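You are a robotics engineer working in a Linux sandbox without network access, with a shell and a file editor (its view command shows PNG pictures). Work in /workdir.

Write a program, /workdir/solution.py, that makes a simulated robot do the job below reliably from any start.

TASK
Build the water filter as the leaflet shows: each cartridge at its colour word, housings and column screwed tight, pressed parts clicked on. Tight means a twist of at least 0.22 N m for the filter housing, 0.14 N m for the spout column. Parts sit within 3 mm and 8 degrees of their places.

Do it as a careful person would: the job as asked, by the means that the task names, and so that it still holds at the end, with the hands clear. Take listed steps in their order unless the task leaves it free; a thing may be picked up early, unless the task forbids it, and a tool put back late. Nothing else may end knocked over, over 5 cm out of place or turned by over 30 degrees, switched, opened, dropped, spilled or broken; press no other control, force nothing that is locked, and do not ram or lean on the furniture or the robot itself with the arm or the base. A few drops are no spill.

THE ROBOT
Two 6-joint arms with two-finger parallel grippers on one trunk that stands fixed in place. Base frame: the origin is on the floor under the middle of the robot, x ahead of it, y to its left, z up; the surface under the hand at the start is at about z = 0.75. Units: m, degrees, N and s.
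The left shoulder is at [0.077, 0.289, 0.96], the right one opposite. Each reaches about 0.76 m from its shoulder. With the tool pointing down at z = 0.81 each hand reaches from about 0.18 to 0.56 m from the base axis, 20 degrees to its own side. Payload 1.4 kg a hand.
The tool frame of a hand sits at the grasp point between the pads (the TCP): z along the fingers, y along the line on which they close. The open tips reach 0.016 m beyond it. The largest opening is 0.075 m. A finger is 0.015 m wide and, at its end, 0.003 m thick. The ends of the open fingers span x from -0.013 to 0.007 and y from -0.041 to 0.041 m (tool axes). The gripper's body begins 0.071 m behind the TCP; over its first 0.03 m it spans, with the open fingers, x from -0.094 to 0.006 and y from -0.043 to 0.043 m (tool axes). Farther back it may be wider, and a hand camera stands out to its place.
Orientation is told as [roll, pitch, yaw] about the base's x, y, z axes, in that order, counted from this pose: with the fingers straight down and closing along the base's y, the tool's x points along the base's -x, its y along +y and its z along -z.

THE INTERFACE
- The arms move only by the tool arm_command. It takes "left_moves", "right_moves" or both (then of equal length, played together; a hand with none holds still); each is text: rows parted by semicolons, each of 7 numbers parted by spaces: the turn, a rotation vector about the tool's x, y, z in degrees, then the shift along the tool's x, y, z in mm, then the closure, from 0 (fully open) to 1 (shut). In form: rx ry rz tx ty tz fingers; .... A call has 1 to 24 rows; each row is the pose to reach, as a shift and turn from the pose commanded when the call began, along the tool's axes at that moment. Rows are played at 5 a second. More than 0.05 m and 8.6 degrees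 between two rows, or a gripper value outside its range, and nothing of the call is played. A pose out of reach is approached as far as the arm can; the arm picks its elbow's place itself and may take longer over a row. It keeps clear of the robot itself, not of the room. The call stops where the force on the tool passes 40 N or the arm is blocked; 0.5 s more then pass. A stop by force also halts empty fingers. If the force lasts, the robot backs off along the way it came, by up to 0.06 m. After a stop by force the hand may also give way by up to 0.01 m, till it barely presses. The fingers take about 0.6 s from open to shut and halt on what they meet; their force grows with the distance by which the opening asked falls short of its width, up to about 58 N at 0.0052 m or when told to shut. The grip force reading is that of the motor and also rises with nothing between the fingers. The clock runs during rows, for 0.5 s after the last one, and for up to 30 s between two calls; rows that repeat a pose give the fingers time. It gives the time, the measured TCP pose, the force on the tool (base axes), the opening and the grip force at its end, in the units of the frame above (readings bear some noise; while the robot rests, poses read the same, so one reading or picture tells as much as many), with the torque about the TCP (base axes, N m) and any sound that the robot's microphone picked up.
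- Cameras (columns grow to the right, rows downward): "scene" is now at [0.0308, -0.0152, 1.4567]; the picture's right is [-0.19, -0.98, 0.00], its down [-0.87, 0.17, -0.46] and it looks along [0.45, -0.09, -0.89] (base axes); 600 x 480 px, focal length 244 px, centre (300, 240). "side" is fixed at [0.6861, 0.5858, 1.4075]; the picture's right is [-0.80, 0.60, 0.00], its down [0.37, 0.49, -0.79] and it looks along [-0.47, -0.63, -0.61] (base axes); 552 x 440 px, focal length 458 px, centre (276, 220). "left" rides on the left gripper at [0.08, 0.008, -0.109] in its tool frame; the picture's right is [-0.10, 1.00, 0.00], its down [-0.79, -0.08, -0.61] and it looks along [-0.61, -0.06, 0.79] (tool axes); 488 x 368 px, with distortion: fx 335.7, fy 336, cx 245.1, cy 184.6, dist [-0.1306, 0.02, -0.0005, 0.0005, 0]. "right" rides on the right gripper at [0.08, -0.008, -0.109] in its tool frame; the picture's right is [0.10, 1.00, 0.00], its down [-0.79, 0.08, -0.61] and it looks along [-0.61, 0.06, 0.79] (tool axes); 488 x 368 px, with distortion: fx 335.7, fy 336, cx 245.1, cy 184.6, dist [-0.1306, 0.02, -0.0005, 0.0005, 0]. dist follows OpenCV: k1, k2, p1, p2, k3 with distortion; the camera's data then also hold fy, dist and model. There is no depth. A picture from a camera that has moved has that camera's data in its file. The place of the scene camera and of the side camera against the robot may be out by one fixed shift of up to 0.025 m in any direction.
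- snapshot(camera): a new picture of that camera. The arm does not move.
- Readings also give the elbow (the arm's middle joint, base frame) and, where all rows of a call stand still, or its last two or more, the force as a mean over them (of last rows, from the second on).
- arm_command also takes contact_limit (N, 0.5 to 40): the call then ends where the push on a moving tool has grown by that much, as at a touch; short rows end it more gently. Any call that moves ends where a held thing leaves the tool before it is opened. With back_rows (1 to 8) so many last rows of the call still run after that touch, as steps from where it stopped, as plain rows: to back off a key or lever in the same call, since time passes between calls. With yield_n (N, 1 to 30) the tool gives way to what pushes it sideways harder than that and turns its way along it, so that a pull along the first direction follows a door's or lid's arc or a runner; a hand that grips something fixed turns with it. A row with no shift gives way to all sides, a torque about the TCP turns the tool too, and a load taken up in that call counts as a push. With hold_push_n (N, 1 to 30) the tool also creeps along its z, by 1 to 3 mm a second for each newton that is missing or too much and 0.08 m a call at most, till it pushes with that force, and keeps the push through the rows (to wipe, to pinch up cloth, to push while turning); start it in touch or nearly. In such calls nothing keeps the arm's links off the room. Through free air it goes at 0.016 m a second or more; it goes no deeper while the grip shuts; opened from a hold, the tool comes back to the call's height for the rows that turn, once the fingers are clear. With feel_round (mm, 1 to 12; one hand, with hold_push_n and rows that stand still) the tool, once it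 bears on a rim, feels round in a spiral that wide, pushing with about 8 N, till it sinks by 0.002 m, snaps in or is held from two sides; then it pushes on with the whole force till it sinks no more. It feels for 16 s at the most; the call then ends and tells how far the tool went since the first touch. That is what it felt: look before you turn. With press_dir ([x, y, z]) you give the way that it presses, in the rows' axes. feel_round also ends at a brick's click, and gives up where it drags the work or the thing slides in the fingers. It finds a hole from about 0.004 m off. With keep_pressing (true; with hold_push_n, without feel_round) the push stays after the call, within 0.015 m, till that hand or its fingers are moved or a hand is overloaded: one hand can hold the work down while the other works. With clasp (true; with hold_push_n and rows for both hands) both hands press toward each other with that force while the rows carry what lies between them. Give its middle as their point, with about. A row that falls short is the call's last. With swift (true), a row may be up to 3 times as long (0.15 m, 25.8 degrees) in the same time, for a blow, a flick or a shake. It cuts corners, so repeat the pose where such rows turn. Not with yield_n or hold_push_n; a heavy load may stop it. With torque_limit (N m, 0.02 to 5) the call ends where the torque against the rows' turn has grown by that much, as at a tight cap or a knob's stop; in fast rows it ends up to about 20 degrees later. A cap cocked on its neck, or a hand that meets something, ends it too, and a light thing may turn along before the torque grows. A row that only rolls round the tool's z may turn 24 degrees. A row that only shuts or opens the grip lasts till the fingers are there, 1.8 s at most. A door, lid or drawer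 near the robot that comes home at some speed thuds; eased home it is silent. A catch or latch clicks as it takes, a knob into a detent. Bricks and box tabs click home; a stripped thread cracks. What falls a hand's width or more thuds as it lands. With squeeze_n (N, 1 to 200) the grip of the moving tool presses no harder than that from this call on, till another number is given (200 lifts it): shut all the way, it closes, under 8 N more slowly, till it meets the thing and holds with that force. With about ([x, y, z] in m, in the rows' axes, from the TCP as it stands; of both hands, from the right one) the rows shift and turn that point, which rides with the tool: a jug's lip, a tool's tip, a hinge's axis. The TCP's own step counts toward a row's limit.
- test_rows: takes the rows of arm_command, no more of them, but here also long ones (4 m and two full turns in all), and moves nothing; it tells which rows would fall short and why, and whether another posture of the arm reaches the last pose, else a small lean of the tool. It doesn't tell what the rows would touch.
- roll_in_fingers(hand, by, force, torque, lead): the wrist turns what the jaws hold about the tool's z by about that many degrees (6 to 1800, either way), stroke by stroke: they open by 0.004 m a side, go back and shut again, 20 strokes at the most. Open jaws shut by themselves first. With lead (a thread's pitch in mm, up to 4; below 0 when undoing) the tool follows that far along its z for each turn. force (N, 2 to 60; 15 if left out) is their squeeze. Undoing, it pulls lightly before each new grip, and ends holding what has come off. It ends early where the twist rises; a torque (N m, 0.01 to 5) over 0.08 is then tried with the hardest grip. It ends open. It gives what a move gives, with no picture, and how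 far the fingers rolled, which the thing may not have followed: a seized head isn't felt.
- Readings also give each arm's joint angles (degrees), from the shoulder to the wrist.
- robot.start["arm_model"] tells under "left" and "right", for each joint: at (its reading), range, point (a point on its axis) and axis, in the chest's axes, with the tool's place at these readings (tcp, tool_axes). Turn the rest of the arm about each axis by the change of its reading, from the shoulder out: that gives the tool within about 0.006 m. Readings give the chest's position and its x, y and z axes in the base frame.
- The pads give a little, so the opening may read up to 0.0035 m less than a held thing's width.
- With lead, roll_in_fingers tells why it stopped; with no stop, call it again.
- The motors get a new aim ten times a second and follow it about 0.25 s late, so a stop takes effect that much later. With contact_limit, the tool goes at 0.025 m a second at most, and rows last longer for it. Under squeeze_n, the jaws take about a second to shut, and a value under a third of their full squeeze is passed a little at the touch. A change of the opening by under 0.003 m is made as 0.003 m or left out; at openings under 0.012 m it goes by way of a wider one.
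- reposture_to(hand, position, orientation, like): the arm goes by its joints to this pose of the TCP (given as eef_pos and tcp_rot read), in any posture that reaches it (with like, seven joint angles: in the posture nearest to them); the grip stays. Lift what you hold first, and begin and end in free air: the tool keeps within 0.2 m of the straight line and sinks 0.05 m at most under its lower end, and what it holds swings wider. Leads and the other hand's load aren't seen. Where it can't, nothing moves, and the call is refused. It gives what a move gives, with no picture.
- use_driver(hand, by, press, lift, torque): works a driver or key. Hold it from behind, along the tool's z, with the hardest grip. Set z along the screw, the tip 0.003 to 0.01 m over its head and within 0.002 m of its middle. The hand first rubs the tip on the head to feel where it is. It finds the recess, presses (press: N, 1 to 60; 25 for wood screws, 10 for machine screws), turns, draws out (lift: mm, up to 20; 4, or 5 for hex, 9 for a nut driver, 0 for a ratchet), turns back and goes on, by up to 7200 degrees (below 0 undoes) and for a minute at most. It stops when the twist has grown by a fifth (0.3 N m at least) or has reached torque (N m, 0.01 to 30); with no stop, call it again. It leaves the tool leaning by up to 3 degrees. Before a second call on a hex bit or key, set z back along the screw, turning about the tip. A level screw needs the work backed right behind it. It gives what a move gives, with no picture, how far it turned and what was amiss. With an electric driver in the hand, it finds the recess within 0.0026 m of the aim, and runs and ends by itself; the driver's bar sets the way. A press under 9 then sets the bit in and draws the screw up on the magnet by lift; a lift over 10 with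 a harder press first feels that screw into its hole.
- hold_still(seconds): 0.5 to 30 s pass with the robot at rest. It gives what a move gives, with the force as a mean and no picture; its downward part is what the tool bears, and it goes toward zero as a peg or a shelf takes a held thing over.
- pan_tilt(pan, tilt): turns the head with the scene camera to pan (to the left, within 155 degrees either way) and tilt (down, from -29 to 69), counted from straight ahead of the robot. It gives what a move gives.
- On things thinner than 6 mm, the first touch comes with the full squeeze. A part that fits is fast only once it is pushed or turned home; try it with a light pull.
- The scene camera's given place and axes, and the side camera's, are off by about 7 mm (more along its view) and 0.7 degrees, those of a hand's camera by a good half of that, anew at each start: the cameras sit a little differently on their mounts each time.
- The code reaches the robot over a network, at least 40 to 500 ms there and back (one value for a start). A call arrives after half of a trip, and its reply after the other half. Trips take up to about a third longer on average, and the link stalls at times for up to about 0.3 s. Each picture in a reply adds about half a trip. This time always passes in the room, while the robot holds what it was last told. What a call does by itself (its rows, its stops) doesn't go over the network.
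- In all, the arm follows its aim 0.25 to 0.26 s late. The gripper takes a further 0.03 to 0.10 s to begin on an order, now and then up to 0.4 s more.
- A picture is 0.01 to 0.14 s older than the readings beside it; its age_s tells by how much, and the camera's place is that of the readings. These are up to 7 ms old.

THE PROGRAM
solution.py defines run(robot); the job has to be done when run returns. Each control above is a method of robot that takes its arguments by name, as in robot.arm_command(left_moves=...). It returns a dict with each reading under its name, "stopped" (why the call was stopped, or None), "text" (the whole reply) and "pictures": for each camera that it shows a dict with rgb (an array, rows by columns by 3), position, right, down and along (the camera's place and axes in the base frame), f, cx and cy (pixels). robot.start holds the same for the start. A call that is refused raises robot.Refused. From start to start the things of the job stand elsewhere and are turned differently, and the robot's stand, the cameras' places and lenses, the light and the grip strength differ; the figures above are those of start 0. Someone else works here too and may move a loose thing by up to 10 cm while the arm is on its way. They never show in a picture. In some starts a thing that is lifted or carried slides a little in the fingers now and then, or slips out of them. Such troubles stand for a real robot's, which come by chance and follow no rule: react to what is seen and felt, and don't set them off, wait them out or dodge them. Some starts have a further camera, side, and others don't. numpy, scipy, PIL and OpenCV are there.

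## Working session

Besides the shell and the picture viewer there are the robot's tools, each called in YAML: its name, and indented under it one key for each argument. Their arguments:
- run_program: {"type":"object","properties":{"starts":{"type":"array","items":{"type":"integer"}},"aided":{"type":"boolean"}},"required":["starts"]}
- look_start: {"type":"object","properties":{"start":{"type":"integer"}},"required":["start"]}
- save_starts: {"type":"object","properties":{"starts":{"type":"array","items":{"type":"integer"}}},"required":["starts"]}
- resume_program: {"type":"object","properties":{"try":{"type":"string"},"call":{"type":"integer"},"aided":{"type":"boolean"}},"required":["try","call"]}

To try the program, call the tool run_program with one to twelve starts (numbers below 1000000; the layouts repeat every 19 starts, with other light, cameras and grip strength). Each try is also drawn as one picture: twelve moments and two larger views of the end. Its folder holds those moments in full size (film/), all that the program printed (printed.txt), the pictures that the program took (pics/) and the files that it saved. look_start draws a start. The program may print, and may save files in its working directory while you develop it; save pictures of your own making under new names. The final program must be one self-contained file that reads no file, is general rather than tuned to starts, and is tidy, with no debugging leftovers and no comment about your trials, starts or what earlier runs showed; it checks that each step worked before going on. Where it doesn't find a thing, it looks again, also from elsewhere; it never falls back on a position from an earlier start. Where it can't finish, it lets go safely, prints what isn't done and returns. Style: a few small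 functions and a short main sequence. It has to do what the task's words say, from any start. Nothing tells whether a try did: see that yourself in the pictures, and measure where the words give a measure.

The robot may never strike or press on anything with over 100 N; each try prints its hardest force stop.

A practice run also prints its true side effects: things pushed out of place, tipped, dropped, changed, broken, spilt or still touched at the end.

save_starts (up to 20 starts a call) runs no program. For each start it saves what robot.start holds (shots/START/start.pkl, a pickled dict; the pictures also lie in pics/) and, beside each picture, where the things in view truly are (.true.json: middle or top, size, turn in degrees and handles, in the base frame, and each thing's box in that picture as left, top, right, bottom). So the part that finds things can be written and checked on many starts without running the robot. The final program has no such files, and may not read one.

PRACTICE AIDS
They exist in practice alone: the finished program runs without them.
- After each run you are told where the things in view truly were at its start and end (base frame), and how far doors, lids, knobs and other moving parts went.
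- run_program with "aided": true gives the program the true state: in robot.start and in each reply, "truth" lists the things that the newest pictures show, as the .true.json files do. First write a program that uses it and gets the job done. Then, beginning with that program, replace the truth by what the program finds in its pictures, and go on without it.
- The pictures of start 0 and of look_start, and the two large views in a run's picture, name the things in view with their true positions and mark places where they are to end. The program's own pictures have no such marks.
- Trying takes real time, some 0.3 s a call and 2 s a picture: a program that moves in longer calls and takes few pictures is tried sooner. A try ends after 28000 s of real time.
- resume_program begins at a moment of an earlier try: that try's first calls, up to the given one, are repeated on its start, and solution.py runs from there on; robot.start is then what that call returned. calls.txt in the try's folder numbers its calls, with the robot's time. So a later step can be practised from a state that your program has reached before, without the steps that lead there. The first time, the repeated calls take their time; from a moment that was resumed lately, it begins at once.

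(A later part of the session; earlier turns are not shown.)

```bash
cd /workdir && cat src/j_skills.py
```

```text
# ---------------------------------------------------------------- picking and putting

def sightings(bench, hand, thing):
    """Views of a thing: from where the hand is, and then from other sides."""
    middle = thing.middle()
    for T in itertools.chain([None], itertools.islice(bench.vantages(hand, middle), 3)):
        if T is not None:
            bench.move(hand, T)
        view = hand.look()
        if bench.on_base(middle):
            bench.see_base(view)
        yield view


def locate(bench, view, thing, shifts=()):
    """Notes where the view shows a loose thing. True if it does. In a search, a poor fit is tried in other postures too."""
    def settled(T, z):
        return T if ring or T[2, 2] < .5 else flat(*T[:2, 3], z, heading(T)) @ frame(turn(1, rad(thing.part.lean)))

    def measured(T):
        thing.put(T)
        doubt = (spread((7, 7, 1), (5, 5, 2.5)) if ring else spread((6, 3, .1), (2.5, 5, 5), shape.height / 2) if thing.lies()
                 else spread((.3, .3, 1), (5, 5, 1.8)))
        return bench.measure(view, thing, doubt, shifts)

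    old, shape, ring = thing.pose(), thing.shape, thing.kind == 'seal'
    floor = np.r_[thing.middle()[:2], TABLE + DECK if bench.on_base(thing.middle()) else TRAY]
    others = [T for T in shape.postures(floor) if not shape.tall or thing.lies() and not differ(old, T, 25, 10)]
    T, quality = measured(settled(old, floor[2]))
    if shape.slender and len(shifts) and quality < .5:
        T, quality = max([(T, quality), *map(measured, others)], key=lambda found: found[1] + .12 * (found[0] is T))
    seen = quality >= (.33 if thing.kind in ('column', 'strainer', 'elbow', 'seal') else SEEN)
    thing.put(settled(T, T[2, 3]) if seen else old)
    return seen


def holds(hand, grip):
    return -3 * MM < hand.width - grip.width < 2.2 * MM


def pick_up(bench, hand, thing, grip):
    """Grips a thing from above, and lifts it."""
    if apart(hand.pose(), thing.pose() @ grip.frame) > 12 * MM or differ(hand.pose(), thing.pose() @ grip.frame, 200, 15):
        bench.move(hand, above(thing.pose() @ grip.frame, clear_of(thing, grip)))
    hand.go(above(thing.pose() @ grip.frame, 10 * MM), step=15 * MM)
    hand.go(thing.pose() @ grip.frame, step=5 * MM, free=False)
    if thing.kind != 'seal' and locate(bench, hand.look(), thing) and differ(hand.pose(), thing.pose() @ grip.frame, 3.5, 5):
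        hand.go(thing.pose() @ grip.frame, step=5 * MM, free=False)
    say('   at grasp', deg(inv(thing.pose() @ grip.frame) @ hand.pose()))
    if not differ(hand.pose(), thing.pose() @ grip.frame, 9, 8):
        hand.jaws(0, 6 if thing.kind == 'seal' else 2, squeeze_n=thing.part.squeeze)
    say('   width %.1f of %.1f' % (hand.width*1000, grip.width*1000))
    if not holds(hand, grip):
        if hand.width < grip.width / 2:
            bench.lose(thing)
        withdraw(hand, thing, grip)
        raise Mishap(f'the fingers missed the {thing.kind}')
    if thing.kind not in ('seal', 'spout') and not thing.lies() and not bench.on_base(thing.middle()):
        bench.vacant.append(thing.pose()[:3, 3])
    hand.load, hand.grip = thing, grip
    thing.put(thing.pose(), hand.pose)
    thing.local[1, 3] -= carry(thing.local, (0, WALL * MM * (thing.kind == 'seal'), grip.level))[1]
    gripped = hand.pose()
    lifted = above(gripped, min(clear_of(thing, grip), 35 * MM))
    hand.go(lifted, step=10 * MM)
    say('   lag %.1f' % ((lifted[2,3]-hand.pose()[2,3])*1000))
    if thing.kind == 'seal' and lifted[2, 3] - hand.pose()[2, 3] > 7.5 * MM:
        hand.go(gripped, step=3 * MM, free=False)
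        let_go(hand, thing.pose(), world)
        raise Mishap('the tray came up with the seal')
    if thing.shape.tall:
        glance(bench, hand)
    if hand.grip.level > grip.level + 8 * MM:
        say('   SLID %.1f' % ((hand.grip.level-grip.level)*1000))
        hand.go(hand.nearest(raised(hand.pose(), hand.grip.level - grip.level)), step=10 * MM)


def withdraw(hand, thing, grip):
    """Eases off, opens and rises clear of the thing."""
    hand.play(hand.q)
    hand.jaws(grip.width + ROOM)
    hand.go(hand.nearest(above(hand.pose(), clear_of(thing, grip))), step=12 * MM)


def let_go(hand, T, carrier):
    thing, hand.load = hand.load, None
    thing.put(T, carrier)
    withdraw(hand, thing, hand.grip)


def in_fingers(bench, view, thing, grip):
    """The pose of a held thing that has either kept its place in the fingers or slid, and how well that suits the view."""
    def shifts(depth):
        ahead = unit(np.cross(view.tool[:3, 1], UP))
        return np.array([ahead * x + UP * z for x in np.arange(-7.5, 8, 1.5) for z in np.arange(1.5, -depth, -1.5)]) * MM

    if thing.kind == 'seal':
        kept, slid = bench.measure(view, thing, spread(4, 3)), bench.measure(view, thing, spread(12, 7), grid(15, 2 * MM))
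        return slid if slid[1] > 1.35 * kept[1] or kept[1] < SEEN else kept
    lean, depth = (2.5, min((thing.shape.height - grip.level) / MM, 54)) if thing.shape.tall else (1, 5)
    kept = bench.measure(view, thing, spread((.7, 1 if thing.shape.keyed else lean, 1), (2.5, 1.5, 2), grip.level), shifts(2))
    slid = bench.measure(view, thing, spread((1, 7, 1), (3, 1.5, depth / 2), grip.level), shifts(depth))
    gain = np.subtract(*(agreement(view, thing.shape, T, level=True)[0] for T, _ in (slid, kept)))
    lower = slid[0][2, 3] < kept[0][2, 3] + 2 * MM
    return slid if lower and gain > .15 and slid[1] > kept[1] or kept[1] < SEEN and gain > 0 else kept


def inspect(bench, hand):
    """Looks how the held thing lies in the fingers. Gives the view."""
    thing, view = hand.load, hand.look()
    T, quality = in_fingers(bench, view, thing, hand.grip)
    if quality < SEEN or not holds(hand, hand.grip):
        raise Mishap(f'the {thing.kind} does not lie well in the fingers')
    level = hand.grip.level + thing.pose()[2, 3] - T[2, 3]
    thing.put(T)
    hand.grip = hand.grip._replace(frame=inv(thing.local), level=level)
    return view


def glance(bench, hand):
    """Notes how the held thing lies in the fingers, if that can be seen."""
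    if not hand.load.lies():
        with contextlib.suppress(Mishap):
            inspect(bench, hand)


def put_down(bench, hand, T):
    """Puts the held thing down at the pose T."""
    bench.move(hand, hand.holding(raised(T, 20 * MM)))
    glance(bench, hand)
    hand.go(hand.holding(raised(T, 10 * MM)), hand.holding(raised(T, -5 * MM)), step=4 * MM, free=False)
    say('   put down', deg(inv(T) @ hand.load.pose()))
    let_go(hand, frame(T[:3, :3] if hand.load.lies() else turn(2, heading(T)), (*hand.load.pose()[:2, 3], T[2, 3])), world)


def still_there(bench, hand, thing, grip):
    """Takes the hand over a thing, and looks whether that is where it was last seen."""
    T, hand.opening = thing.pose(), min(grip.width + ROOM, OPEN)
    bench.move(hand, above(T @ grip.frame, clear_of(thing, grip)))
    with bench.wary_of(thing):
        seen = any(locate(bench, view, thing, grid(15, 2 * MM)) for view in sightings(bench, hand, thing))
    if not seen:
        say('  NOT THERE')
        bench.lose(thing)
    return seen and not differ(T, thing.pose(), 9, 12)


def fetch(bench, kind, seat):
    """Gets a part of this kind into a hand that can take it to the seat, if need be by way of a spot between."""
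    for _ in range(10):
        things = bench.loose(kind)
        target = seat_site(bench, things[0], seat)
        thing = min(things, key=lambda thing: min(plan(bench, grips(kind), Site(bench, thing, thing.pose()), target).cost, 20)
                    + 30 * apart(thing.pose(), target.T) + 40 * thing.lies())
        total, (_, hand, grip, poses), direct = plan_transfer(bench, thing, target)
        if total == np.inf:
            bench.lose(thing)
            raise Mishap(f'no hand can get at the {kind}')
        say('  plan', kind, (thing.pose()[:3,3]*1000).round(), '%.1f'%total, hand.side, 'direct' if direct else 'RELAY', about(poses[0] @ grip.frame), about(poses[1] @ grip.frame), 'level %d'%round(grip.level*1000))
        thing.put(poses[0])
        try:
            if still_there(bench, hand, thing, grip) and Site(bench, thing, thing.pose()).cost(hand, grip, thing.pose()) < total + 6:
                pick_up(bench, hand, thing, grip)
        except Mishap:
            thing.failed.append(poses[0] @ grip.frame)
            raise
        if hand.load and direct:
            return hand
        if hand.load:
            put_down(bench, hand, poses[1])
    raise Mishap(f'the {kind} could not be fetched')


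def recover(bench, keep):
    """After a mishap: gets the hands clear, and puts down what they still hold unless it is to be kept."""
    for hand in bench.hands:
        thing = hand.load
        if thing:
            thing.failed.append(hand.pose())
        hand.play(hand.q)
        if thing and not holds(hand, hand.grip):
            bench.lose(thing)
        if not hand.load:
            hand.jaws(max(hand.width + ROOM * (hand.opening < hand.width), hand.opening))
        for _ in range(8):
            if hand.gap(hand.pose(), bench.obstacles(hand)) < 5 * MM:
                hand.go(hand.nearest(raised(hand.pose(), 25 * MM)), step=12 * MM)
        if hand.load and not keep:
            spots = [Site(bench, thing, T).best(hand, hand.grip) for T in free_spots(bench, thing)]
            cost, T = min(spots, key=lambda spot: spot[0], default=(np.inf, None))
            if cost < np.inf:
                put_down(bench, hand, T)


# ---------------------------------------------------------------- mounting

# Where to feel for a hole, along and across the hand's heading.
SEARCH = np.array([(1.7 * (i + j % 2 / 2), 1.5 * j, 0) for i in range(-5, 6) for j in range(-3, 4)]) * MM
ROCKING = (0, 0), (0, 4), (0, -4), (4, 0), (-4, 0), (0, 0)
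PRESSED = {'elbow': 21, 'knob': 26, 'spout': 18}
# The thread's lead, and the twist to tighten it to, as read with the joints' friction in it.
THREADS = {'housing': (3 * MM, .5), 'column': (2 * MM, .42)}
SLEEVES = 'cap', *PRESSED, *THREADS
TURNS, FIRST_TURN = 3 * 360, 45
COLLAR = Shape([(0, 14, 23, CLEAR)])
ASKEW = frame(turn(0, rad(-16.5)), (0, MM, 7.5 * MM)), frame(turn(0, rad(-22)), (0, 3 * MM, 8.5 * MM))
PINCHES = [wall_grip(24, .5, pitch, turn + off, (off / 15) ** 2)._replace(width=8 * MM)
           for pitch in PITCHES for turn in (0, 180) for off in (0, 15, -15, 30, -30, 45, -45)]


def seat_site(bench, thing, seat):
    T = bench.rig.base() @ seat
    tops = [other.top() - T[2, 3] for other in bench.things if other is not thing and other.under(T, thing.shape)]
    rise = max(tops + [thing.part.entry * MM]) + 12 * MM
    return Site(bench, thing, T, rise, range(4 if thing.kind in THREADS else 1), PRESSED.get(thing.kind, 0))


def approach(bench, hand, seat):
    """Brings the held thing over its seat. Gives the pose that it is to have, as the camera sees it from there."""
    thing, sure = hand.load, False
    for _ in range(4):
        site = seat_site(bench, thing, seat)
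        cost, T = site.best(hand, hand.grip)
        if cost == np.inf:
            break
        goal, local = hand.holding(raised(T, site.rise)), inv(bench.rig.base()) @ T
        bench.move(hand, goal)
        view = inspect(bench, hand)
        sure |= bench.see_base(view)
        T = bench.rig.base() @ local
        for support in bench.things:
            if support.mounted and support.shape.height > 50 * MM and apart(support.pose(), T) < 15 * MM:
                seen, quality = bench.measure(view, support, spread(.4, (1.5, 1.5, 1)), grid(7, 2 * MM))
                if quality >= SEEN:
                    T, sure = frame(p=(seen - support.pose())[:3] @ [0, 0, support.shape.height, 1]) @ T, True
        if not sure:
            bench.find_base(hand)
            sure = True
        elif not differ(goal, hand.holding(raised(T, site.rise)), 7, 5):
            return T
    raise Mishap(f'the {thing.kind} could not be brought to its place')


def feel_in(hand, T):
    """Gives, one after the other, poses near T over which the held thing seems to go in. As the camera errs most along
    its line of sight, the height at which the rim is felt tells on which side the hole is, and how high the seat."""
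    part, axes = hand.load.part, turn(2, heading(hand.pose() @ frame(DOWN)))
    depth, needed = {'housing': (4, -7), 'column': (7, 3.3)}.get(hand.load.kind, (8, 3.3))
    offsets, rims, rise = list(SEARCH), [], 0
    for _ in range(14):
        likeliest = np.clip(.85 * (np.median(rims) - .8 * MM), -4 * MM, 4 * MM) if rims and needed > 0 else 0
        offset = offsets.pop(norm(np.subtract(offsets, [likeliest, 0, 0]) * [1, 1.4, 1], axis=1).argmin())
        seat = frame(p=axes @ offset + UP * rise) @ T
        say('     offset', offset[:2]*1000)
        felt = hand.peck(raised(seat, part.entry * MM), depth * MM)
        if felt > needed * MM:
            yield seat
        rims.append(felt - rise)
        rise = np.clip(-rims[0] - MM, 0, 5 * MM) * (needed > 0)
        hand.go(hand.holding(raised(seat, (part.entry + 7) * MM)), step=5 * MM, free=False)
    raise Mishap(f'the {hand.load.kind} did not go in')


def set_in(hand, T):
    """Lowers the held thing onto its seat near the pose T, till it rests there. Gives that seat."""
    hand.heard, entry = '', hand.load.part.entry * MM
    needed = min(entry / 2 + MM, 1 if hand.load.kind in SLEEVES else hand.grip.level - 2.5 * MM)
    for seat in feel_in(hand, T):
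        hand.go(hand.holding(seat), step=4 * MM, free=False)
        height = hand.push(seat, 2.3)
        say('    pushed', deg(inv(seat) @ hand.load.pose()))
        if entry - height > needed or 'snap' in hand.heard:
            return seat


def press_on(hand, seat):
    """Pushes the held thing ever harder till it clicks."""
    most = PRESSED[hand.load.kind]
    pushes = [(force, 0, 0) for force in np.linspace(3, most, 5)[1:]] + [(most + 4, *lean) for lean in ROCKING]
    for force, *lean in pushes:
        if 'snap' not in hand.heard:
            hand.push(seat @ twist([*rad(lean), 0, 0, 0, 0]), force)
            say('    push %.0f'%force, lean, '%.1f'%(hand.height_over(seat)*1000), hand.heard, hand.robot.last[hand.side+'_ft_force'], hand.robot.last[hand.side+'_ft_torque'])
    hand.push(seat, 0)
    say('    eased', deg(inv(seat) @ hand.load.pose()))
    if 'snap' not in hand.heard:
        raise Mishap(f'the {hand.load.kind} did not click')


def swing(hand, T, G, first, last, step=7, **options):
    """Turns the tool, whose pose in the frame T is G, clockwise round T's upright from one angle to another.
    Gives the angle reached, and whether a twist stopped it."""
    angles = np.linspace(first, last, int(abs(last - first) / step) + 2)[1:]
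    poses = [T @ flat(0, 0, 0, -rad(angle)) @ G for angle in angles]
    stopped = hand.follow(poses, free=last < first, swift=step > 8, **options)
    return -np.degrees(heading(inv(T) @ hand.pose() @ inv(G))), stopped


def start_thread(hand, T):
    """Turns the held thing onto its thread till a pull shows that it has caught."""
    for seat in feel_in(hand, T):
        height = hand.push(seat, 2)
        swing(hand, raised(seat, height - 2 * MM), hand.grip.frame, 0, FIRST_TURN)
        turned = seat @ flat(0, 0, 0, -rad(FIRST_TURN))
        lift = hand.push(turned, -3) - height
        say('    thread height %.1f lift %.1f'%(height*1000, lift*1000))
        if lift < 5 * MM:
            hand.push(turned, 0)
            hand.load.turned = FIRST_TURN
            return
        swing(hand, raised(seat, height + lift), hand.grip.frame, FIRST_TURN, 0)


def tighten(hand, T, G, first, last, torque):
    """Turns on in small steps till the twist at rest is this high. Gives the angle reached, and whether it is."""
    for aim in np.arange(first + 2, last + 1, 2):
        angle, _ = swing(hand, T, G, aim - 1, aim, rest=2)
        say('      static %.0f %.1f'%(aim-first,angle-first), hand.torque, hand.heard)
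        if hand.torque >= torque:
            break
    return angle, hand.torque >= torque


def screw_home(bench, thing, seat):
    """Turns a thing down its thread stroke by stroke, and tightens it slowly."""
    (lead, torque), base = THREADS[thing.kind], bench.rig.base
    hand, grip, start, span = plan_strokes(bench, thing)
    say('  strokes', hand.side, about(start @ grip.frame), span, 'level %d'%round(grip.level*1000))
    hand.opening = min(grip.width + ROOM, OPEN)
    ready = raised(start @ grip.frame, clear_of(thing, grip))
    bench.move(hand, ready)
    found = (bench.measure(view, thing, spread(.3, (1.5, 1.5, 3)), grid(11, 2 * MM)) for view in sightings(bench, hand, thing))
    axis = next((T for T, quality in found if quality >= SEEN), None)
    low = flat(*(thing.pose() if axis is None else axis)[:2, 3], (base() @ seat)[2, 3], heading(start))
    angle, snug = 0, False
    if differ(hand.pose(), ready, 15, 8):
        bench.move(hand, ready)
    hand.go(raised(low, lead * max(TURNS - thing.turned, 0) / 360) @ grip.frame, step=10 * MM)
    for _ in range(2 * TURNS // span):
        T = raised(low, lead * max(TURNS - thing.turned, 0) / 360)
        first = min(angle, max(span / 2 - 15, 0)) if snug else 0
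        swing(hand, T, grip.frame, angle, first, 15)
        hand.jaws(0, squeeze_n=58 if snug else 20)
        if not holds(hand, grip):
            if axis is None:
                bench.lose(thing)
            raise Mishap(f'the fingers missed the {thing.kind}')
        if snug:
            angle, stopped = tighten(hand, T, grip.frame, first, min(first + 32, span), torque)
        elif thing.turned + span < TURNS - 40:
            angle, stopped = swing(hand, T, grip.frame, first, span, 13)
        else:
            angle, stopped = swing(hand, T, grip.frame, first, span, torque_limit=.15)
        thing.turned += angle - first
        say('    stroke', snug, '%.0f..%.0f'%(first, angle), 'turned %.0f'%thing.turned, stopped, hand.robot.last[hand.side+'_ft_torque'], deg(inv(T) @ hand.pose() @ inv(grip.frame))[3:], hand.heard)
        if snug and stopped:
            withdraw(hand, thing, grip)
            return check_seated(bench, hand, thing, seat)
        snug = stopped
        hand.opening = grip.width + ROOM
    raise Mishap(f'the {thing.kind} did not come tight')


def low_side(view, seat):
    """How surely a seal is round the collar at the seat, and the heading of its low side if it hangs askew there."""
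    ring, eye, found = circle(UP * 2.3 * MM, WALL * MM, 0, 48)[0], carry(inv(seat), view.pose[:3, 3]), []
    for angle, askew in (None, None), *itertools.product(rad(range(0, 360, 15)), ASKEW):
        points = ring if angle is None else carry(flat(0, 0, 0, angle) @ askew, ring)
        pixels, seen = view.sight(points, seat)
        seen &= COLLAR.visible(points, eye)
        found.append((sample(likeness(view, BLACK), pixels)[seen].sum() / 255 / (seen.sum() + 1) - .12 * (angle is None), angle))
    say('    seal flat %.2f'%found[0][0], 'hang %.2f %.0f'%(max(found[1:])[0], np.degrees(max(found[1:])[1])))
    return max(found, key=lambda one: one[0])


def lay_seal(hand, T):
    """Lowers the held seal over its collar till the fingertips are at the rim."""
    tips = carry(hand.holding(T), np.array([(6.5, 0, 16), (-6, 0, 16)]) * MM)[:, 2].min()
    low = hand.holding(raised(T, T[2, 3] - MM - tips))
    hand.go(raised(low, 12 * MM), low, step=3 * MM, free=False)
    say('    release', deg(inv(T) @ hand.load.pose()))


def settle_seal(bench, hand, thing):
    """Where a seal hangs askew on its collar, pinches its low side to the collar and lifts that till it falls."""
    for _ in range(4):
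        found = (low_side(view, thing.pose()) for view in sightings(bench, hand, thing))
        sure, angle = next((one for one in found if one[0] > .5), (0, None))
        if not sure:
            bench.lose(thing)
        if angle is None:
            break
        site = Site(bench, thing, thing.pose() @ flat(0, 0, 0, angle), 35 * MM, keyed=True)
        _, hand, grip, poses = plan(bench, PINCHES, site)
        if not hand:
            raise Mishap('no hand can get at the seal that hangs askew')
        hand.opening = grip.width + ROOM
        say('    pinch', hand.side, about(poses[0] @ grip.frame))
        bench.move(hand, raised(poses[0] @ grip.frame, 35 * MM))
        hand.go(poses[0] @ grip.frame, step=4 * MM, free=False)
        hand.jaws(0, 6, squeeze_n=3)
        say('    width %.1f'%(hand.width*1000), deg(inv(poses[0] @ grip.frame) @ hand.pose()), SEALS(thing))
        hand.go(raised(hand.pose(), 26 * MM), step=3 * MM, free=False, until='left the tool')
        say('    width %.1f'%(hand.width*1000), deg(inv(poses[0] @ grip.frame) @ hand.pose()), SEALS(thing))
        hand.jaws(grip.width + ROOM)
        hand.go(raised(poses[0] @ grip.frame, 40 * MM), step=10 * MM)
    if angle is not None or not sure:
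        raise Mishap('the seal did not lie down round its collar')
    thing.mounted = True


def check_seated(bench, hand, thing, seat):
    """Looks, if need be from several sides, whether a thing sits on its seat. Gives how far it is turned, in degrees."""
    thing.put(bench.rig.base() @ seat, bench.rig.base)
    hidden = -1 if thing.kind in SLEEVES else thing.part.entry * MM
    for view in sightings(bench, hand, thing):
        T, quality = bench.measure(view, thing, spread(1, (1.5, 1.5, 2)), grid(5, 2 * MM), hidden)
        angle = heading(inv(thing.pose()) @ T)
        if quality >= SEEN and not differ(T, swivelled(thing.pose(), angle), 4.5, 7):
            thing.mounted = True
            return np.degrees(angle)
    bench.lose(thing)
    raise Mishap(f'the {thing.kind} was not seen on its seat')


def turn_back(bench, hand, thing, angle):
    """Turns a thing that the hand has just mounted clockwise by this angle."""
    T, grip = thing.pose(), hand.grip
    start = swivelled(T, rad(angle / 2)) @ grip.frame
    bench.move(hand, raised(start, clear_of(thing, grip)))
    hand.go(start, step=5 * MM, free=False)
    hand.jaws(0, squeeze_n=30)
    swing(hand, T, grip.frame, -angle / 2, angle / 2, 2, torque_limit=.3)
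    say('    turn back %.1f'%angle, hand.torque, hand.width)
    withdraw(hand, thing, grip)


def mount(bench, kind, seat):
    """Puts a part of this kind on its seat, or goes on with one that is on the way there."""
    started = [thing for thing in bench.things if thing.kind == kind and thing.carrier == bench.rig.base and not thing.mounted]
    if started and kind in THREADS:
        return screw_home(bench, started[0], seat)
    if started and kind == 'seal':
        return settle_seal(bench, bench.nearer(started[0].pose()[:3, 3]), started[0])
    hand = next((hand for hand in bench.hands if hand.load), None) or fetch(bench, kind, seat)
    thing, T = hand.load, approach(bench, hand, seat)
    if kind == 'seal':
        lay_seal(hand, T)
        let_go(hand, raised(bench.rig.base() @ seat, -thing.part.seat * MM), bench.rig.base)
        say('    truth', SEALS(thing))
        return settle_seal(bench, hand, thing)
    if kind in THREADS:
        start_thread(hand, T)
        let_go(hand, raised(bench.rig.base() @ seat, 3 * THREADS[kind][0]), bench.rig.base)
        return screw_home(bench, thing, seat)
    T = set_in(hand, T)
    if kind in PRESSED:
        press_on(hand, T)
    let_go(hand, bench.rig.base() @ seat, bench.rig.base)
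    for _ in range(3):
        angle = check_seated(bench, hand, thing, seat)
        if not thing.shape.keyed or abs(angle) < 5:
            break
        turn_back(bench, hand, thing, angle)
```

```bash
cd /workdir && cat src/e_hand.py src/f_shapes.py
```

```text
# ---------------------------------------------------------------- one arm

FRICTION = rad([.27, .8, .58, .42, .35, .35])
STIFFNESS = np.array([80, 80, 80, 10, 10, 10])
BACKLASH = rad([.07, 0, 0, 0, 0, 0])
OPEN = 75 * MM


def camera_pose(picture):
    u, _, v = np.linalg.svd(np.c_[picture['right'], picture['down'], picture['along']])
    return frame(u @ v, picture['position'])


class Hand:
    """One arm. It takes and gives true poses, and leads each joint by as much as friction holds it back."""

    def __init__(self, robot, rig, side):
        self.robot, self.rig, self.side, self.root = robot, rig, side, Rig.ROOT[side]
        self.outward, self.way, self.read, self.opening, self.asked = np.sign(self.root[1, 3]), np.zeros(6), None, OPEN, OPEN
        self.trusted, self.aligned, self.brightest, self.heard, self.load, self.grip = True, False, 0, '', None, None
        self.parking = tool((.26, self.outward * .42, 1), 10, self.outward * 20)
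        self.note(robot.start)
        self.aim = self.read.copy()
        self.mount = inv(self.root @ forward(self.read)) @ camera_pose(robot.start['pictures'][side])

    def note(self, reply):
        turned = Rotation.from_euler('xyz', reply[self.side + '_tcp_rot'], degrees=True).as_matrix()
        self.note_pose(frame(turned @ DOWN, reply[self.side + '_eef_pos']))
        self.width, self.torque = reply[self.side + '_width'], reply[self.side + '_ft_torque'][2]
        self.heard += str(reply.get('heard', ''))

    def note_pose(self, T):
        read = inverse(inv(self.root) @ T)
        if self.read is not None:
            self.way = np.where(abs(read - self.read) > rad(.15), np.sign(read - self.read), self.way)
        self.read, self.q = read, read - BACKLASH * self.way

    def pose(self):
        return self.rig.tool(self.side, self.q)

    def joints(self, T):
        return self.rig.joints(self.side, T)

    def balls(self):
        """Balls in the tool frame that stand for the gripper and what it holds."""
        held = carry(self.load.local, self.load.shape.corners) if self.load else np.zeros((0, 3))
        return np.vstack([gripper_balls(round(max(self.width, self.opening), 2)), np.pad(held, ((0, 0), (0, 1)))])

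    def gap(self, T, blocks):
        """How near the wrist, the gripper and what it holds come to these obstacles, with the tool at the pose T."""
        return min(clearance(T, self.balls(), blocks), clearance(self.root, wrist_balls(self.joints(T)), blocks))

    def azimuth(self, point):
        return np.degrees(np.arctan2(*(point - self.root[:3, 3])[1::-1]))

    def reaches(self, T):
        return self.room(self.joints(T), max(self.width, self.opening)) > 0

    def room(self, q, width):
        """The gap that the hand, opened to this width, keeps to the trunk and the upper arm at these joint angles."""
        T, balls = forward(q), gripper_balls(round(width, 3))
        if not np.all((q > LOW) & (q < HIGH)):
            return -1
        if T[0, 3] > .32:
            return 1
        x, y, z = turn(1, -q[1]) @ (turn(2, -q[0]) @ carry(T, (.09, 0, -.121)) - [.02, 0, 0])
        return min(trunk_gap(self.root @ T, balls[:-2]) - 6 * MM, trunk_gap(self.root @ T, balls[-2:]),
                   norm([x, max(abs(y) - .02, 0), min(z, 0)]) - .062)

    def nearest(self, T):
        """The pose T or, where that is out of reach, one that is nearer to the shoulder or leans forward."""
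        out = unit((T[:3, 3] - self.root[:3, 3]) * [1, 1, 0])
        for back, lean in sorted(itertools.product(range(-60, 201, 15), range(0, 41, 8)), key=lambda c: abs(c[0]) + 3 * c[1]):
            pose = frame(twist([*np.cross(out, UP) * rad(lean), 0, 0, 0])[:3, :3] @ T[:3, :3], T[:3, 3] - out * back * MM)
            if self.reaches(pose) and self.joints(pose)[2] > LOW[2] + rad(4):
                return pose
        return T

    def send(self, aims, **options):
        """Plays these joint aims as rows."""
        back, rows = inv(forward(self.aim)), []
        for aim in aims:
            x = untwist(back @ forward(aim))
            rows.append(' '.join(f'{v:.3f}' for v in (*np.degrees(x[:3]), *x[3:] / MM, 1 - self.opening / OPEN)))
        try:
            reply = self.robot.arm_command(**{self.side + '_moves': '; '.join(rows)}, **options)
        except self.robot.Refused as refusal:
            raise Mishap(refusal)
        self.note(reply)
        self.aim, self.asked = aims[-1].copy(), self.opening
        if reply['stopped'] or any('out of reach' in key for key in reply):
            self.aim, self.trusted = self.read.copy(), False
            blocked = differ(forward(self.read), forward(aims[-1]), 15, 10)
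            return reply['stopped'] or ('the arm was blocked' if blocked else None)

    def play(self, *aims, rest=1, until='torque grew', **options):
        """Sets the fingers, goes through these joint aims and rests at the last. True if the expected stop ended that."""
        rows, stretch = [self.aim], 3 if options.get('swift') else 1
        for aim in aims:
            rows += in_steps(rows[-1], aim, stretch)
        rows = rows[int(self.opening == self.asked):] + rows[-1:] * rest
        while rows:
            rows[:1] = in_steps(self.aim, rows[0], stretch)
            stopped, rows = self.send(rows[:24], **options), rows[24:]
            if stopped and until not in stopped:
                raise Mishap(stopped)
            if stopped:
                return True
        return False

    def follow(self, poses, free=True, **options):
        """Moves through these poses. After a free move, the joints' lag shows where the aim really is."""
        start, at, aims, lead = self.q, self.q.copy(), [], self.aim - self.q
        for pose in poses:
            q = np.clip(self.joints(pose), LOW - .02, HIGH + .02)
            going = abs(q - at) > rad(.07)
            lead[going], at[going] = (FRICTION * np.sign(q - at))[going], q[going]
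            aims.append(q + lead)
        stopped = self.play(*aims, **options)
        if free and not stopped:
            slid = (abs(self.q - start) > rad(1)) & (abs(lead) == FRICTION)
            self.aim += slid * (.5 if self.trusted else 1) * (self.q + lead - self.aim)
            self.aim, self.trusted = self.q + np.clip(self.aim - self.q, -1.3 * FRICTION, 1.3 * FRICTION), True
        return stopped

    def path(self, goals, step=35 * MM):
        poses = [self.pose()]
        for goal in goals:
            poses += sweep(self.root, poses[-1], goal, step)
            poses += poses[-1:] * (step > 20 * MM and goal is not goals[-1])
        return poses[1:]

    def go(self, *goals, step=35 * MM, **options):
        return self.follow(self.path(goals, step), **options)

    def holding(self, T):
        """The tool's pose that puts the held thing at the pose T."""
        return T @ inv(self.load.local)

    def push(self, T, force):
        """Pushes the held thing down along the upright through T with this force. Gives its height over T."""
        G = self.holding(raised(T, self.height_over(T)))
        self.play(self.pressing(G, self.load.local, force), rest=3, until='blocked')
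        return self.height_over(T)

    def pressing(self, G, local, force):
        """The joint aim with which the tool at the pose G pushes a thing, held at the pose local, down with this force."""
        q = self.joints(G)
        lead = FRICTION * np.sign(self.joints(raised(G, -force * MM / 10)) - q)
        return q + lead - force * self.motion(q, local)[:, 2] / STIFFNESS

    def peck(self, T, depth):
        """Sets the held thing down through the pose T by the shoulder joint alone, so that friction in the others
        cannot spoil its aim. Gives how far below T it got."""
        shoulder, bias = np.eye(6)[1], np.zeros(3)
        line = self.motion(self.joints(self.holding(T)), self.load.local)[1]
        for allowed in np.linspace(1, 2.2, 8) * MM:
            hover = frame(p=bias + line / line[2] * 4 * MM) @ self.holding(T)
            self.go(raised(hover, 10 * MM), hover, step=6 * MM)
            foot = self.load.pose()[:3, 3] - T[:3, 3]
            miss = foot - line / line[2] * foot[2]
            if norm(miss) < allowed:
                break
            bias = np.clip(bias - .4 * miss, -2.5 * MM, 2.5 * MM)
        if norm(miss) > 4 * MM:
            raise Mishap('the hand is held up on its way')
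        aim = np.where(shoulder, self.q + FRICTION, self.aim)
        self.play(*(aim - shoulder * (foot[2] + depth) / line[2] * k / 4 for k in range(1, 5)))
        say('     peck tries %d miss'%round((allowed/MM-1)/1.2*7+1),miss[:2]*1000,'depth %.1f'%(-self.height_over(T)*1000))
        return -self.height_over(T)

    def height_over(self, T):
        return self.load.pose()[2, 3] - T[2, 3]

    def motion(self, q, local):
        """How the foot of a thing, held at the pose local, moves with each joint."""
        feet = np.array([(self.rig.tool(self.side, q + d) @ local)[:3, 3] for d in np.eye(7, 6) * 1e-6])
        return (feet[:6] - feet[6]) / 1e-6

    def jaws(self, width, rest=1, **options):
        self.opening = min(width, OPEN)
        return self.play(rest=rest, **options)

    def look(self):
        """A new picture. The first ones with open fingers also tell how the camera sits on the hand."""
        picture = self.robot.snapshot(camera=self.side)['pictures'][self.side]
        self.note_pose(camera_pose(picture) @ inv(self.mount))
        if not self.aligned and self.width > OPEN - MM / 2:
            self.brightest = np.maximum(self.brightest, picture['rgb'])
            self.aligned = any(self.rig.see_fingers(self, View({**picture, 'rgb': rgb}, self.rig.camera(self)))
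                               for rgb in (picture['rgb'], self.brightest))
        view = View(picture, self.rig.camera(self))
        view.hand, view.q, view.tool = self, self.q, self.pose()
        view.gripper = view.project(gripper_pieces(self.width), view.tool)
        view.mask()
        return view


class Mishap(Exception):
    """A step did not go as meant, and may be tried again."""


class Unfinished(Exception):
    """The job cannot be finished."""


def in_steps(start, end, stretch):
    """Joint aims from start to end, near enough to each other for one row each."""
    x = untwist(inv(forward(start)) @ forward(end))
    if max(norm(x[:3]) / rad(8.4), norm(x[3:]) / (49 * MM)) < stretch and abs(end - start).max() < 1:
        return [end]
    return in_steps(start, (start + end) / 2, stretch) + in_steps((start + end) / 2, end, stretch)


def sweep(root, start, end, step):
    """Poses from start to end, eased, on a line that bends round the arm's first joint where it is near that."""
    a, b = start[:3, 3] - root[:3, 3], end[:3, 3] - root[:3, 3]
    swings, outs = np.arctan2(*np.transpose([a, b])[1::-1]), norm([a[:2], b[:2]], axis=1)
    Ra, Rb = (turn(2, -swing) @ T[:3, :3] for swing, T in zip(swings, (start, end)))
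    roll = inverse(inv(root) @ end)[5] - inverse(inv(root) @ start)[5]
    lean = Rotation.from_matrix(Ra.T @ Rb @ turn(2, -roll)).as_rotvec()
    count = int(1.25 * max(norm(b - a) / step, (norm(lean) + abs(roll - swings[1] + swings[0])) / rad(7.5))) + 1
    poses = []
    for t in np.arange(1, count + 1) / count:
        t = .5 * t + .5 * t * t * (3 - 2 * t)
        p = a + (b - a) * t
        p[:2] *= max(1, min(np.interp(t, (0, 1), outs), .35) / norm(p[:2]))
        R = turn(2, np.arctan2(p[1], p[0])) @ Ra @ cv2.Rodrigues(lean * t)[0] @ turn(2, roll * t)
        poses.append(frame(R, root[:3, 3] + p))
    return poses

# ---------------------------------------------------------------- the parts' shapes

# Two chroma figures and their tolerance; how red, green and blue change on leaving the colour (0: any way);
# and the brightness, against the bright parts of a picture, at which a pixel surely hasn't and surely has it.
Colour = namedtuple('Colour', 'red green tolerance cue shade', defaults=((0, 0, 0), (-1, 0)))
BLUE = Colour(-.14, -.23, .13, (1.1, 0, -.7))
ORANGE = Colour(.3, .14, .11, (-1, 1, 0))
RED = Colour(.5, 0, .2, (-1, 1, 0))
GREEN = Colour(-.27, .19, .16, (1.3, -1.3, 0))
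BLACK = Colour(0, -.02, .12, (.58, .58, .58), (.45, .3))
WHITE = Colour(.01, .02, .08, shade=(.27, .4))
PALE = Colour(0, 0, .08, shade=(.12, .25))
MIRROR = Colour(0, 0, 9)
CLEAR = None


class Shape:
    """Upright drums (bottom, top, radius, colour) and tubes (centre line, radius, colour), in millimetres.
    The uppermost drum may have a bevel, and the last tube a dark bore at its end."""

    def __init__(self, drums=(), tubes=(), bevel=0, bore=0):
        self.bore = bore * MM
        self.bevels = np.r_[np.zeros(len(drums))[1:], bevel * MM]
        self.drums = [(low * MM, high * MM, radius * MM, colour) for low, high, radius, colour in drums]
        self.tubes = [(np.array(line) * MM, radius * MM, colour) for line, radius, colour in tubes]
        pieces = [(np.vstack([circle(UP * z, radius, 0, 12)[0] for z in (low, high)]), colour) for low, high, radius, colour in self.drums]
        pieces += [(np.vstack([line[k:k + 4] + way * radius for way in (*np.eye(3), *-np.eye(3))]), colour)
                   for line, radius, colour in self.tubes for k in range(0, len(line) - 1, 3)]
        self.corners = np.vstack([corners for corners, _ in pieces])
        self.bodies = [corners for corners, colour in pieces if colour is not CLEAR]
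        self.height, self.hidden = self.corners[:, 2].max(), -1
        self.keyed, self.tall = bool(drums and tubes), self.height > 40 * MM
        self.core = Shape(drums) if self.keyed else self
        self.radius = norm(self.core.corners[:, :2], axis=1).max()
        self.slender = not tubes and self.height > 2.5 * self.radius

    def postures(self, point):
        """The poses in which the shape may rest with its middle over this point: standing and, if it is slender, lying."""
        count = int(np.pi * self.height / (6 * MM)) | 1 if self.slender else 0
        lying = frame(turn(1, np.pi / 2), (-self.height / 2, 0, self.radius))
        return [flat(*point)] + [flat(*point, 2 * np.pi * k / count) @ lying for k in range(count)]

    def sunk(self, depth):
        """The same shape, of which nothing shows below this height."""
        shape = copy.copy(self)
        shape.hidden = depth
        return shape

    def front(self):
        """The same shape, of which only the nozzle or hook shows."""
        shape = copy.copy(self)
        shape.drums = [(*drum[:3], CLEAR) for drum in self.drums]
        return shape

    def visible(self, points, eye):
        rays = points[:, None] + unit(eye - points)[:, None] * np.geomspace(MM, .12, 24)[:, None]
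        away, z = np.hypot(rays[..., 0], rays[..., 1]), rays[..., 2]
        hits = [(z > low - 1e-5) & (z < high + 1e-5) & (away < np.minimum(radius, radius - bevel + high - z) - MM / 10)
                for (low, high, radius, _), bevel in zip(self.drums, self.bevels)]
        for line, radius, _ in self.tubes * self.keyed:
            ahead = np.linspace(line[:-1], line[1:], 4).reshape(-1, 3) - points[:, None]
            along = (ahead * unit(eye - points)[:, None]).sum(2)
            hits.append((along > 4 * radius) & ((ahead ** 2).sum(2) - along ** 2 < radius ** 2))
        return (points[:, 2] > self.hidden) & ~np.hstack([np.zeros((len(points), 1), bool), *hits]).any(1)

    def blocks(self, T):
        """The room that the shape takes at the pose T."""
        rods = [(UP * low, UP * high, radius) for low, high, radius, _ in self.drums]
        rods += [(line[0], line[-1] * [1, 1, 0] + UP * line[:, 2].max(), radius) for line, radius, _ in self.tubes]
        rods = rods if self.drums else [(UP * self.height, UP * self.height, self.radius)]
        return [block(*carry(T, [a, b]), radius, radius * norm(np.cross(T[:3, :3] @ unit(b - a), UP))) for a, b, radius in rods]

    def outline(self, eye):
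        """The edges that show from the point eye."""
        lines, tubes = [], list(self.tubes)
        for k, ((low, high, radius, colour), bevel) in enumerate(zip(self.drums, self.bevels)):
            if colour is CLEAR:
                continue
            count = 24 if radius > 8 * MM else 12
            points, along, out, cue = circle(UP * high, radius - bevel, colour.cue, count)
            far = (out @ eye < 0)[:, None]
            points += far * (((eye - points) * (out + UP)).sum(1, keepdims=True) > 0) * (out - UP) * bevel
            covered = k + 1 < len(self.drums) and self.drums[k + 1][2] > radius - MM
            lines.append((points, along, np.tile(UP, (count, 1)), cue) if covered else (points, along, out, cue * far * steep(eye, high)))
            if k == 0 or any(colour.cue):
                lines.append(circle(UP * low, radius, colour.cue, count))
            if high - low > 7 * MM:
                count = 3 + int((high - low) / (12 * MM))
                tubes.append((np.linspace(low + 2 * MM, high - 2 * MM, count)[:, None] * UP, radius, colour))
        for line, radius, colour in tubes:
            along, toward = unit(np.gradient(line, axis=0)), eye - line
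            toward -= along * (toward * along).sum(1, keepdims=True)
            for side in (-1, 1):
                out = unit(side * np.cross(along, unit(toward)) + toward * radius / (toward ** 2).sum(1, keepdims=True))
                lines.append((line + out * radius, along, out, np.ones((len(line), 3)) * colour.cue))
        outline = join(lines)
        shown = self.visible(outline[0], eye)
        outline = tuple(column[shown] for column in outline)
        if self.bore and unit(eye - self.tubes[-1][0][-1])[0] > .3:
            points, along, out, cue = circle(0, self.bore, BRIGHTER, 12)
            outline = join([outline, (points[:, ::-1] + self.tubes[-1][0][-1], along[:, ::-1], out[:, ::-1], cue)])
        return outline

    def skin(self, eye):
        """Points on the faces that show from the point eye, by colour."""
        facing = np.arctan2(eye[1], eye[0]) + np.array([-.6, 0, .6])
        facing = np.c_[np.cos(facing), np.sin(facing), np.zeros(3)]
        patches = [(line + unit(eye - line) * radius, colour) for line, radius, colour in self.tubes]
        for low, high, radius, colour in self.drums:
            wall = [facing * radius + UP * (low + (high - low) * t) for t in (.3, .7)] * int(high - low > 7 * MM)
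            top = [circle(UP * (high + MM / 50), radius * .65, 0, 6)[0]] * int(steep(eye, high) or not wall)
            patches.append((np.vstack(wall + top), colour))
        skins = {colour: np.vstack([points for points, other in patches if other == colour]) for _, colour in patches}
        skins = [(points[self.visible(points, eye)], colour) for colour, points in skins.items() if colour not in (CLEAR, MIRROR)]
        return [skin for skin in skins if len(skin[0])]


def steep(eye, height):
    """Whether a glossy level face at this height shows the eye its own colour rather than its surroundings."""
    return eye[2] - height > .55 * norm(eye[:2])


def arc(x, z, radius, start, end, count):
    return [(x + radius * np.cos(a), 0, z + radius * np.sin(a)) for a in rad(np.linspace(start, end, count))]


def cartridge(colour):
    return Shape([(0, 94, 19.1, colour), (94, 100, 19.3, PALE), (100, 108.3, 6, PALE)], bevel=.4)


# How many there are; the levels for the fingertips; the squeeze; how far it goes into what takes it, and how high over
# the deck it then sits; and for a part with a front, the headings that the hand may have against it and how far it
# leans forward on its peg.
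Part = namedtuple('Part', 'shape count levels squeeze entry seat turns lean', defaults=(0, (0,), 0))
WALL = 25.8
PARTS = {
    'housing': Part(Shape([(0, 13.2, 27.4, BLUE), (13.2, 115.4, 26.5, CLEAR), (115.4, 133, 16.8, BLUE)], bevel=2), 3, (69, 118), 35, 10, 4),
    'orange cartridge': Part(cartridge(ORANGE), 1, (50, 66, 82), 30, 19),
    'black cartridge': Part(cartridge(BLACK), 1, (50, 66, 82), 30, 19),
    'white cartridge': Part(cartridge(WHITE), 1, (50, 66, 82), 30, 19),
    'cap': Part(Shape([(0, 14, 11.8, BLUE)], bevel=1.2), 3, (4,), 25, 8, 100),
    'knob': Part(Shape([(0, 18.9, 13.2, GREEN)], bevel=2.2), 1, (5, 8), 50, 9.5),
    'limiter': Part(Shape([(0, 19.4, 6.2, RED)], bevel=.8), 1, (10,), 20, 11.2),
    'seal': Part(Shape(tubes=[([(x, z, 2) for x, _, z in arc(0, 0, WALL, 0, 350, 36)], 2.15, BLACK)]), 3, (0,), 8, 5, 14, (0, 180)),
    'column': Part(Shape([(0, 54.6, 14.8, MIRROR), (54.6, 60, 9.5, PALE), (60, 72.8, 5.3, PALE)], bevel=.4), 1, (34, 42), 30, 11.2),
    'elbow': Part(Shape([(0, 34, 14.5, PALE), (34, 37, 12, PALE)],
                        [([(x, 0, 29) for x in xs], radius, PALE) for xs, radius in (((16, 18), 5.6), ((22, 23.5, 25), 4.9), ((27, 27.9), 4.1))],
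                        bore=2.5),
                  1, (14, 22), 50, 11.2, 0, (180, 170, 190, 160, 200, 150, 210, 0, 15, -15)),
    'strainer': Part(Shape([(0, 19.3, 6.5, PALE)], bevel=.2), 1, (10,), 20, 11.2),
    'spout': Part(Shape([(0, 27, 9.6, MIRROR), (27, 29.5, 7, PALE), (29.5, 62, 4.1, MIRROR)],
                        [(arc(21, 67.5, 21, 180, 90, 7) + [(x, 0, 88.5) for x in range(25, 47, 4)] + arc(50, 75.5, 13, 90, 0, 8)
                          + [(63, 0, z) for z in (72, 69, 66, 63)], 4, MIRROR)]), 1, (46,), 50, 13, 60, (180, 0), 3.3),
}
```

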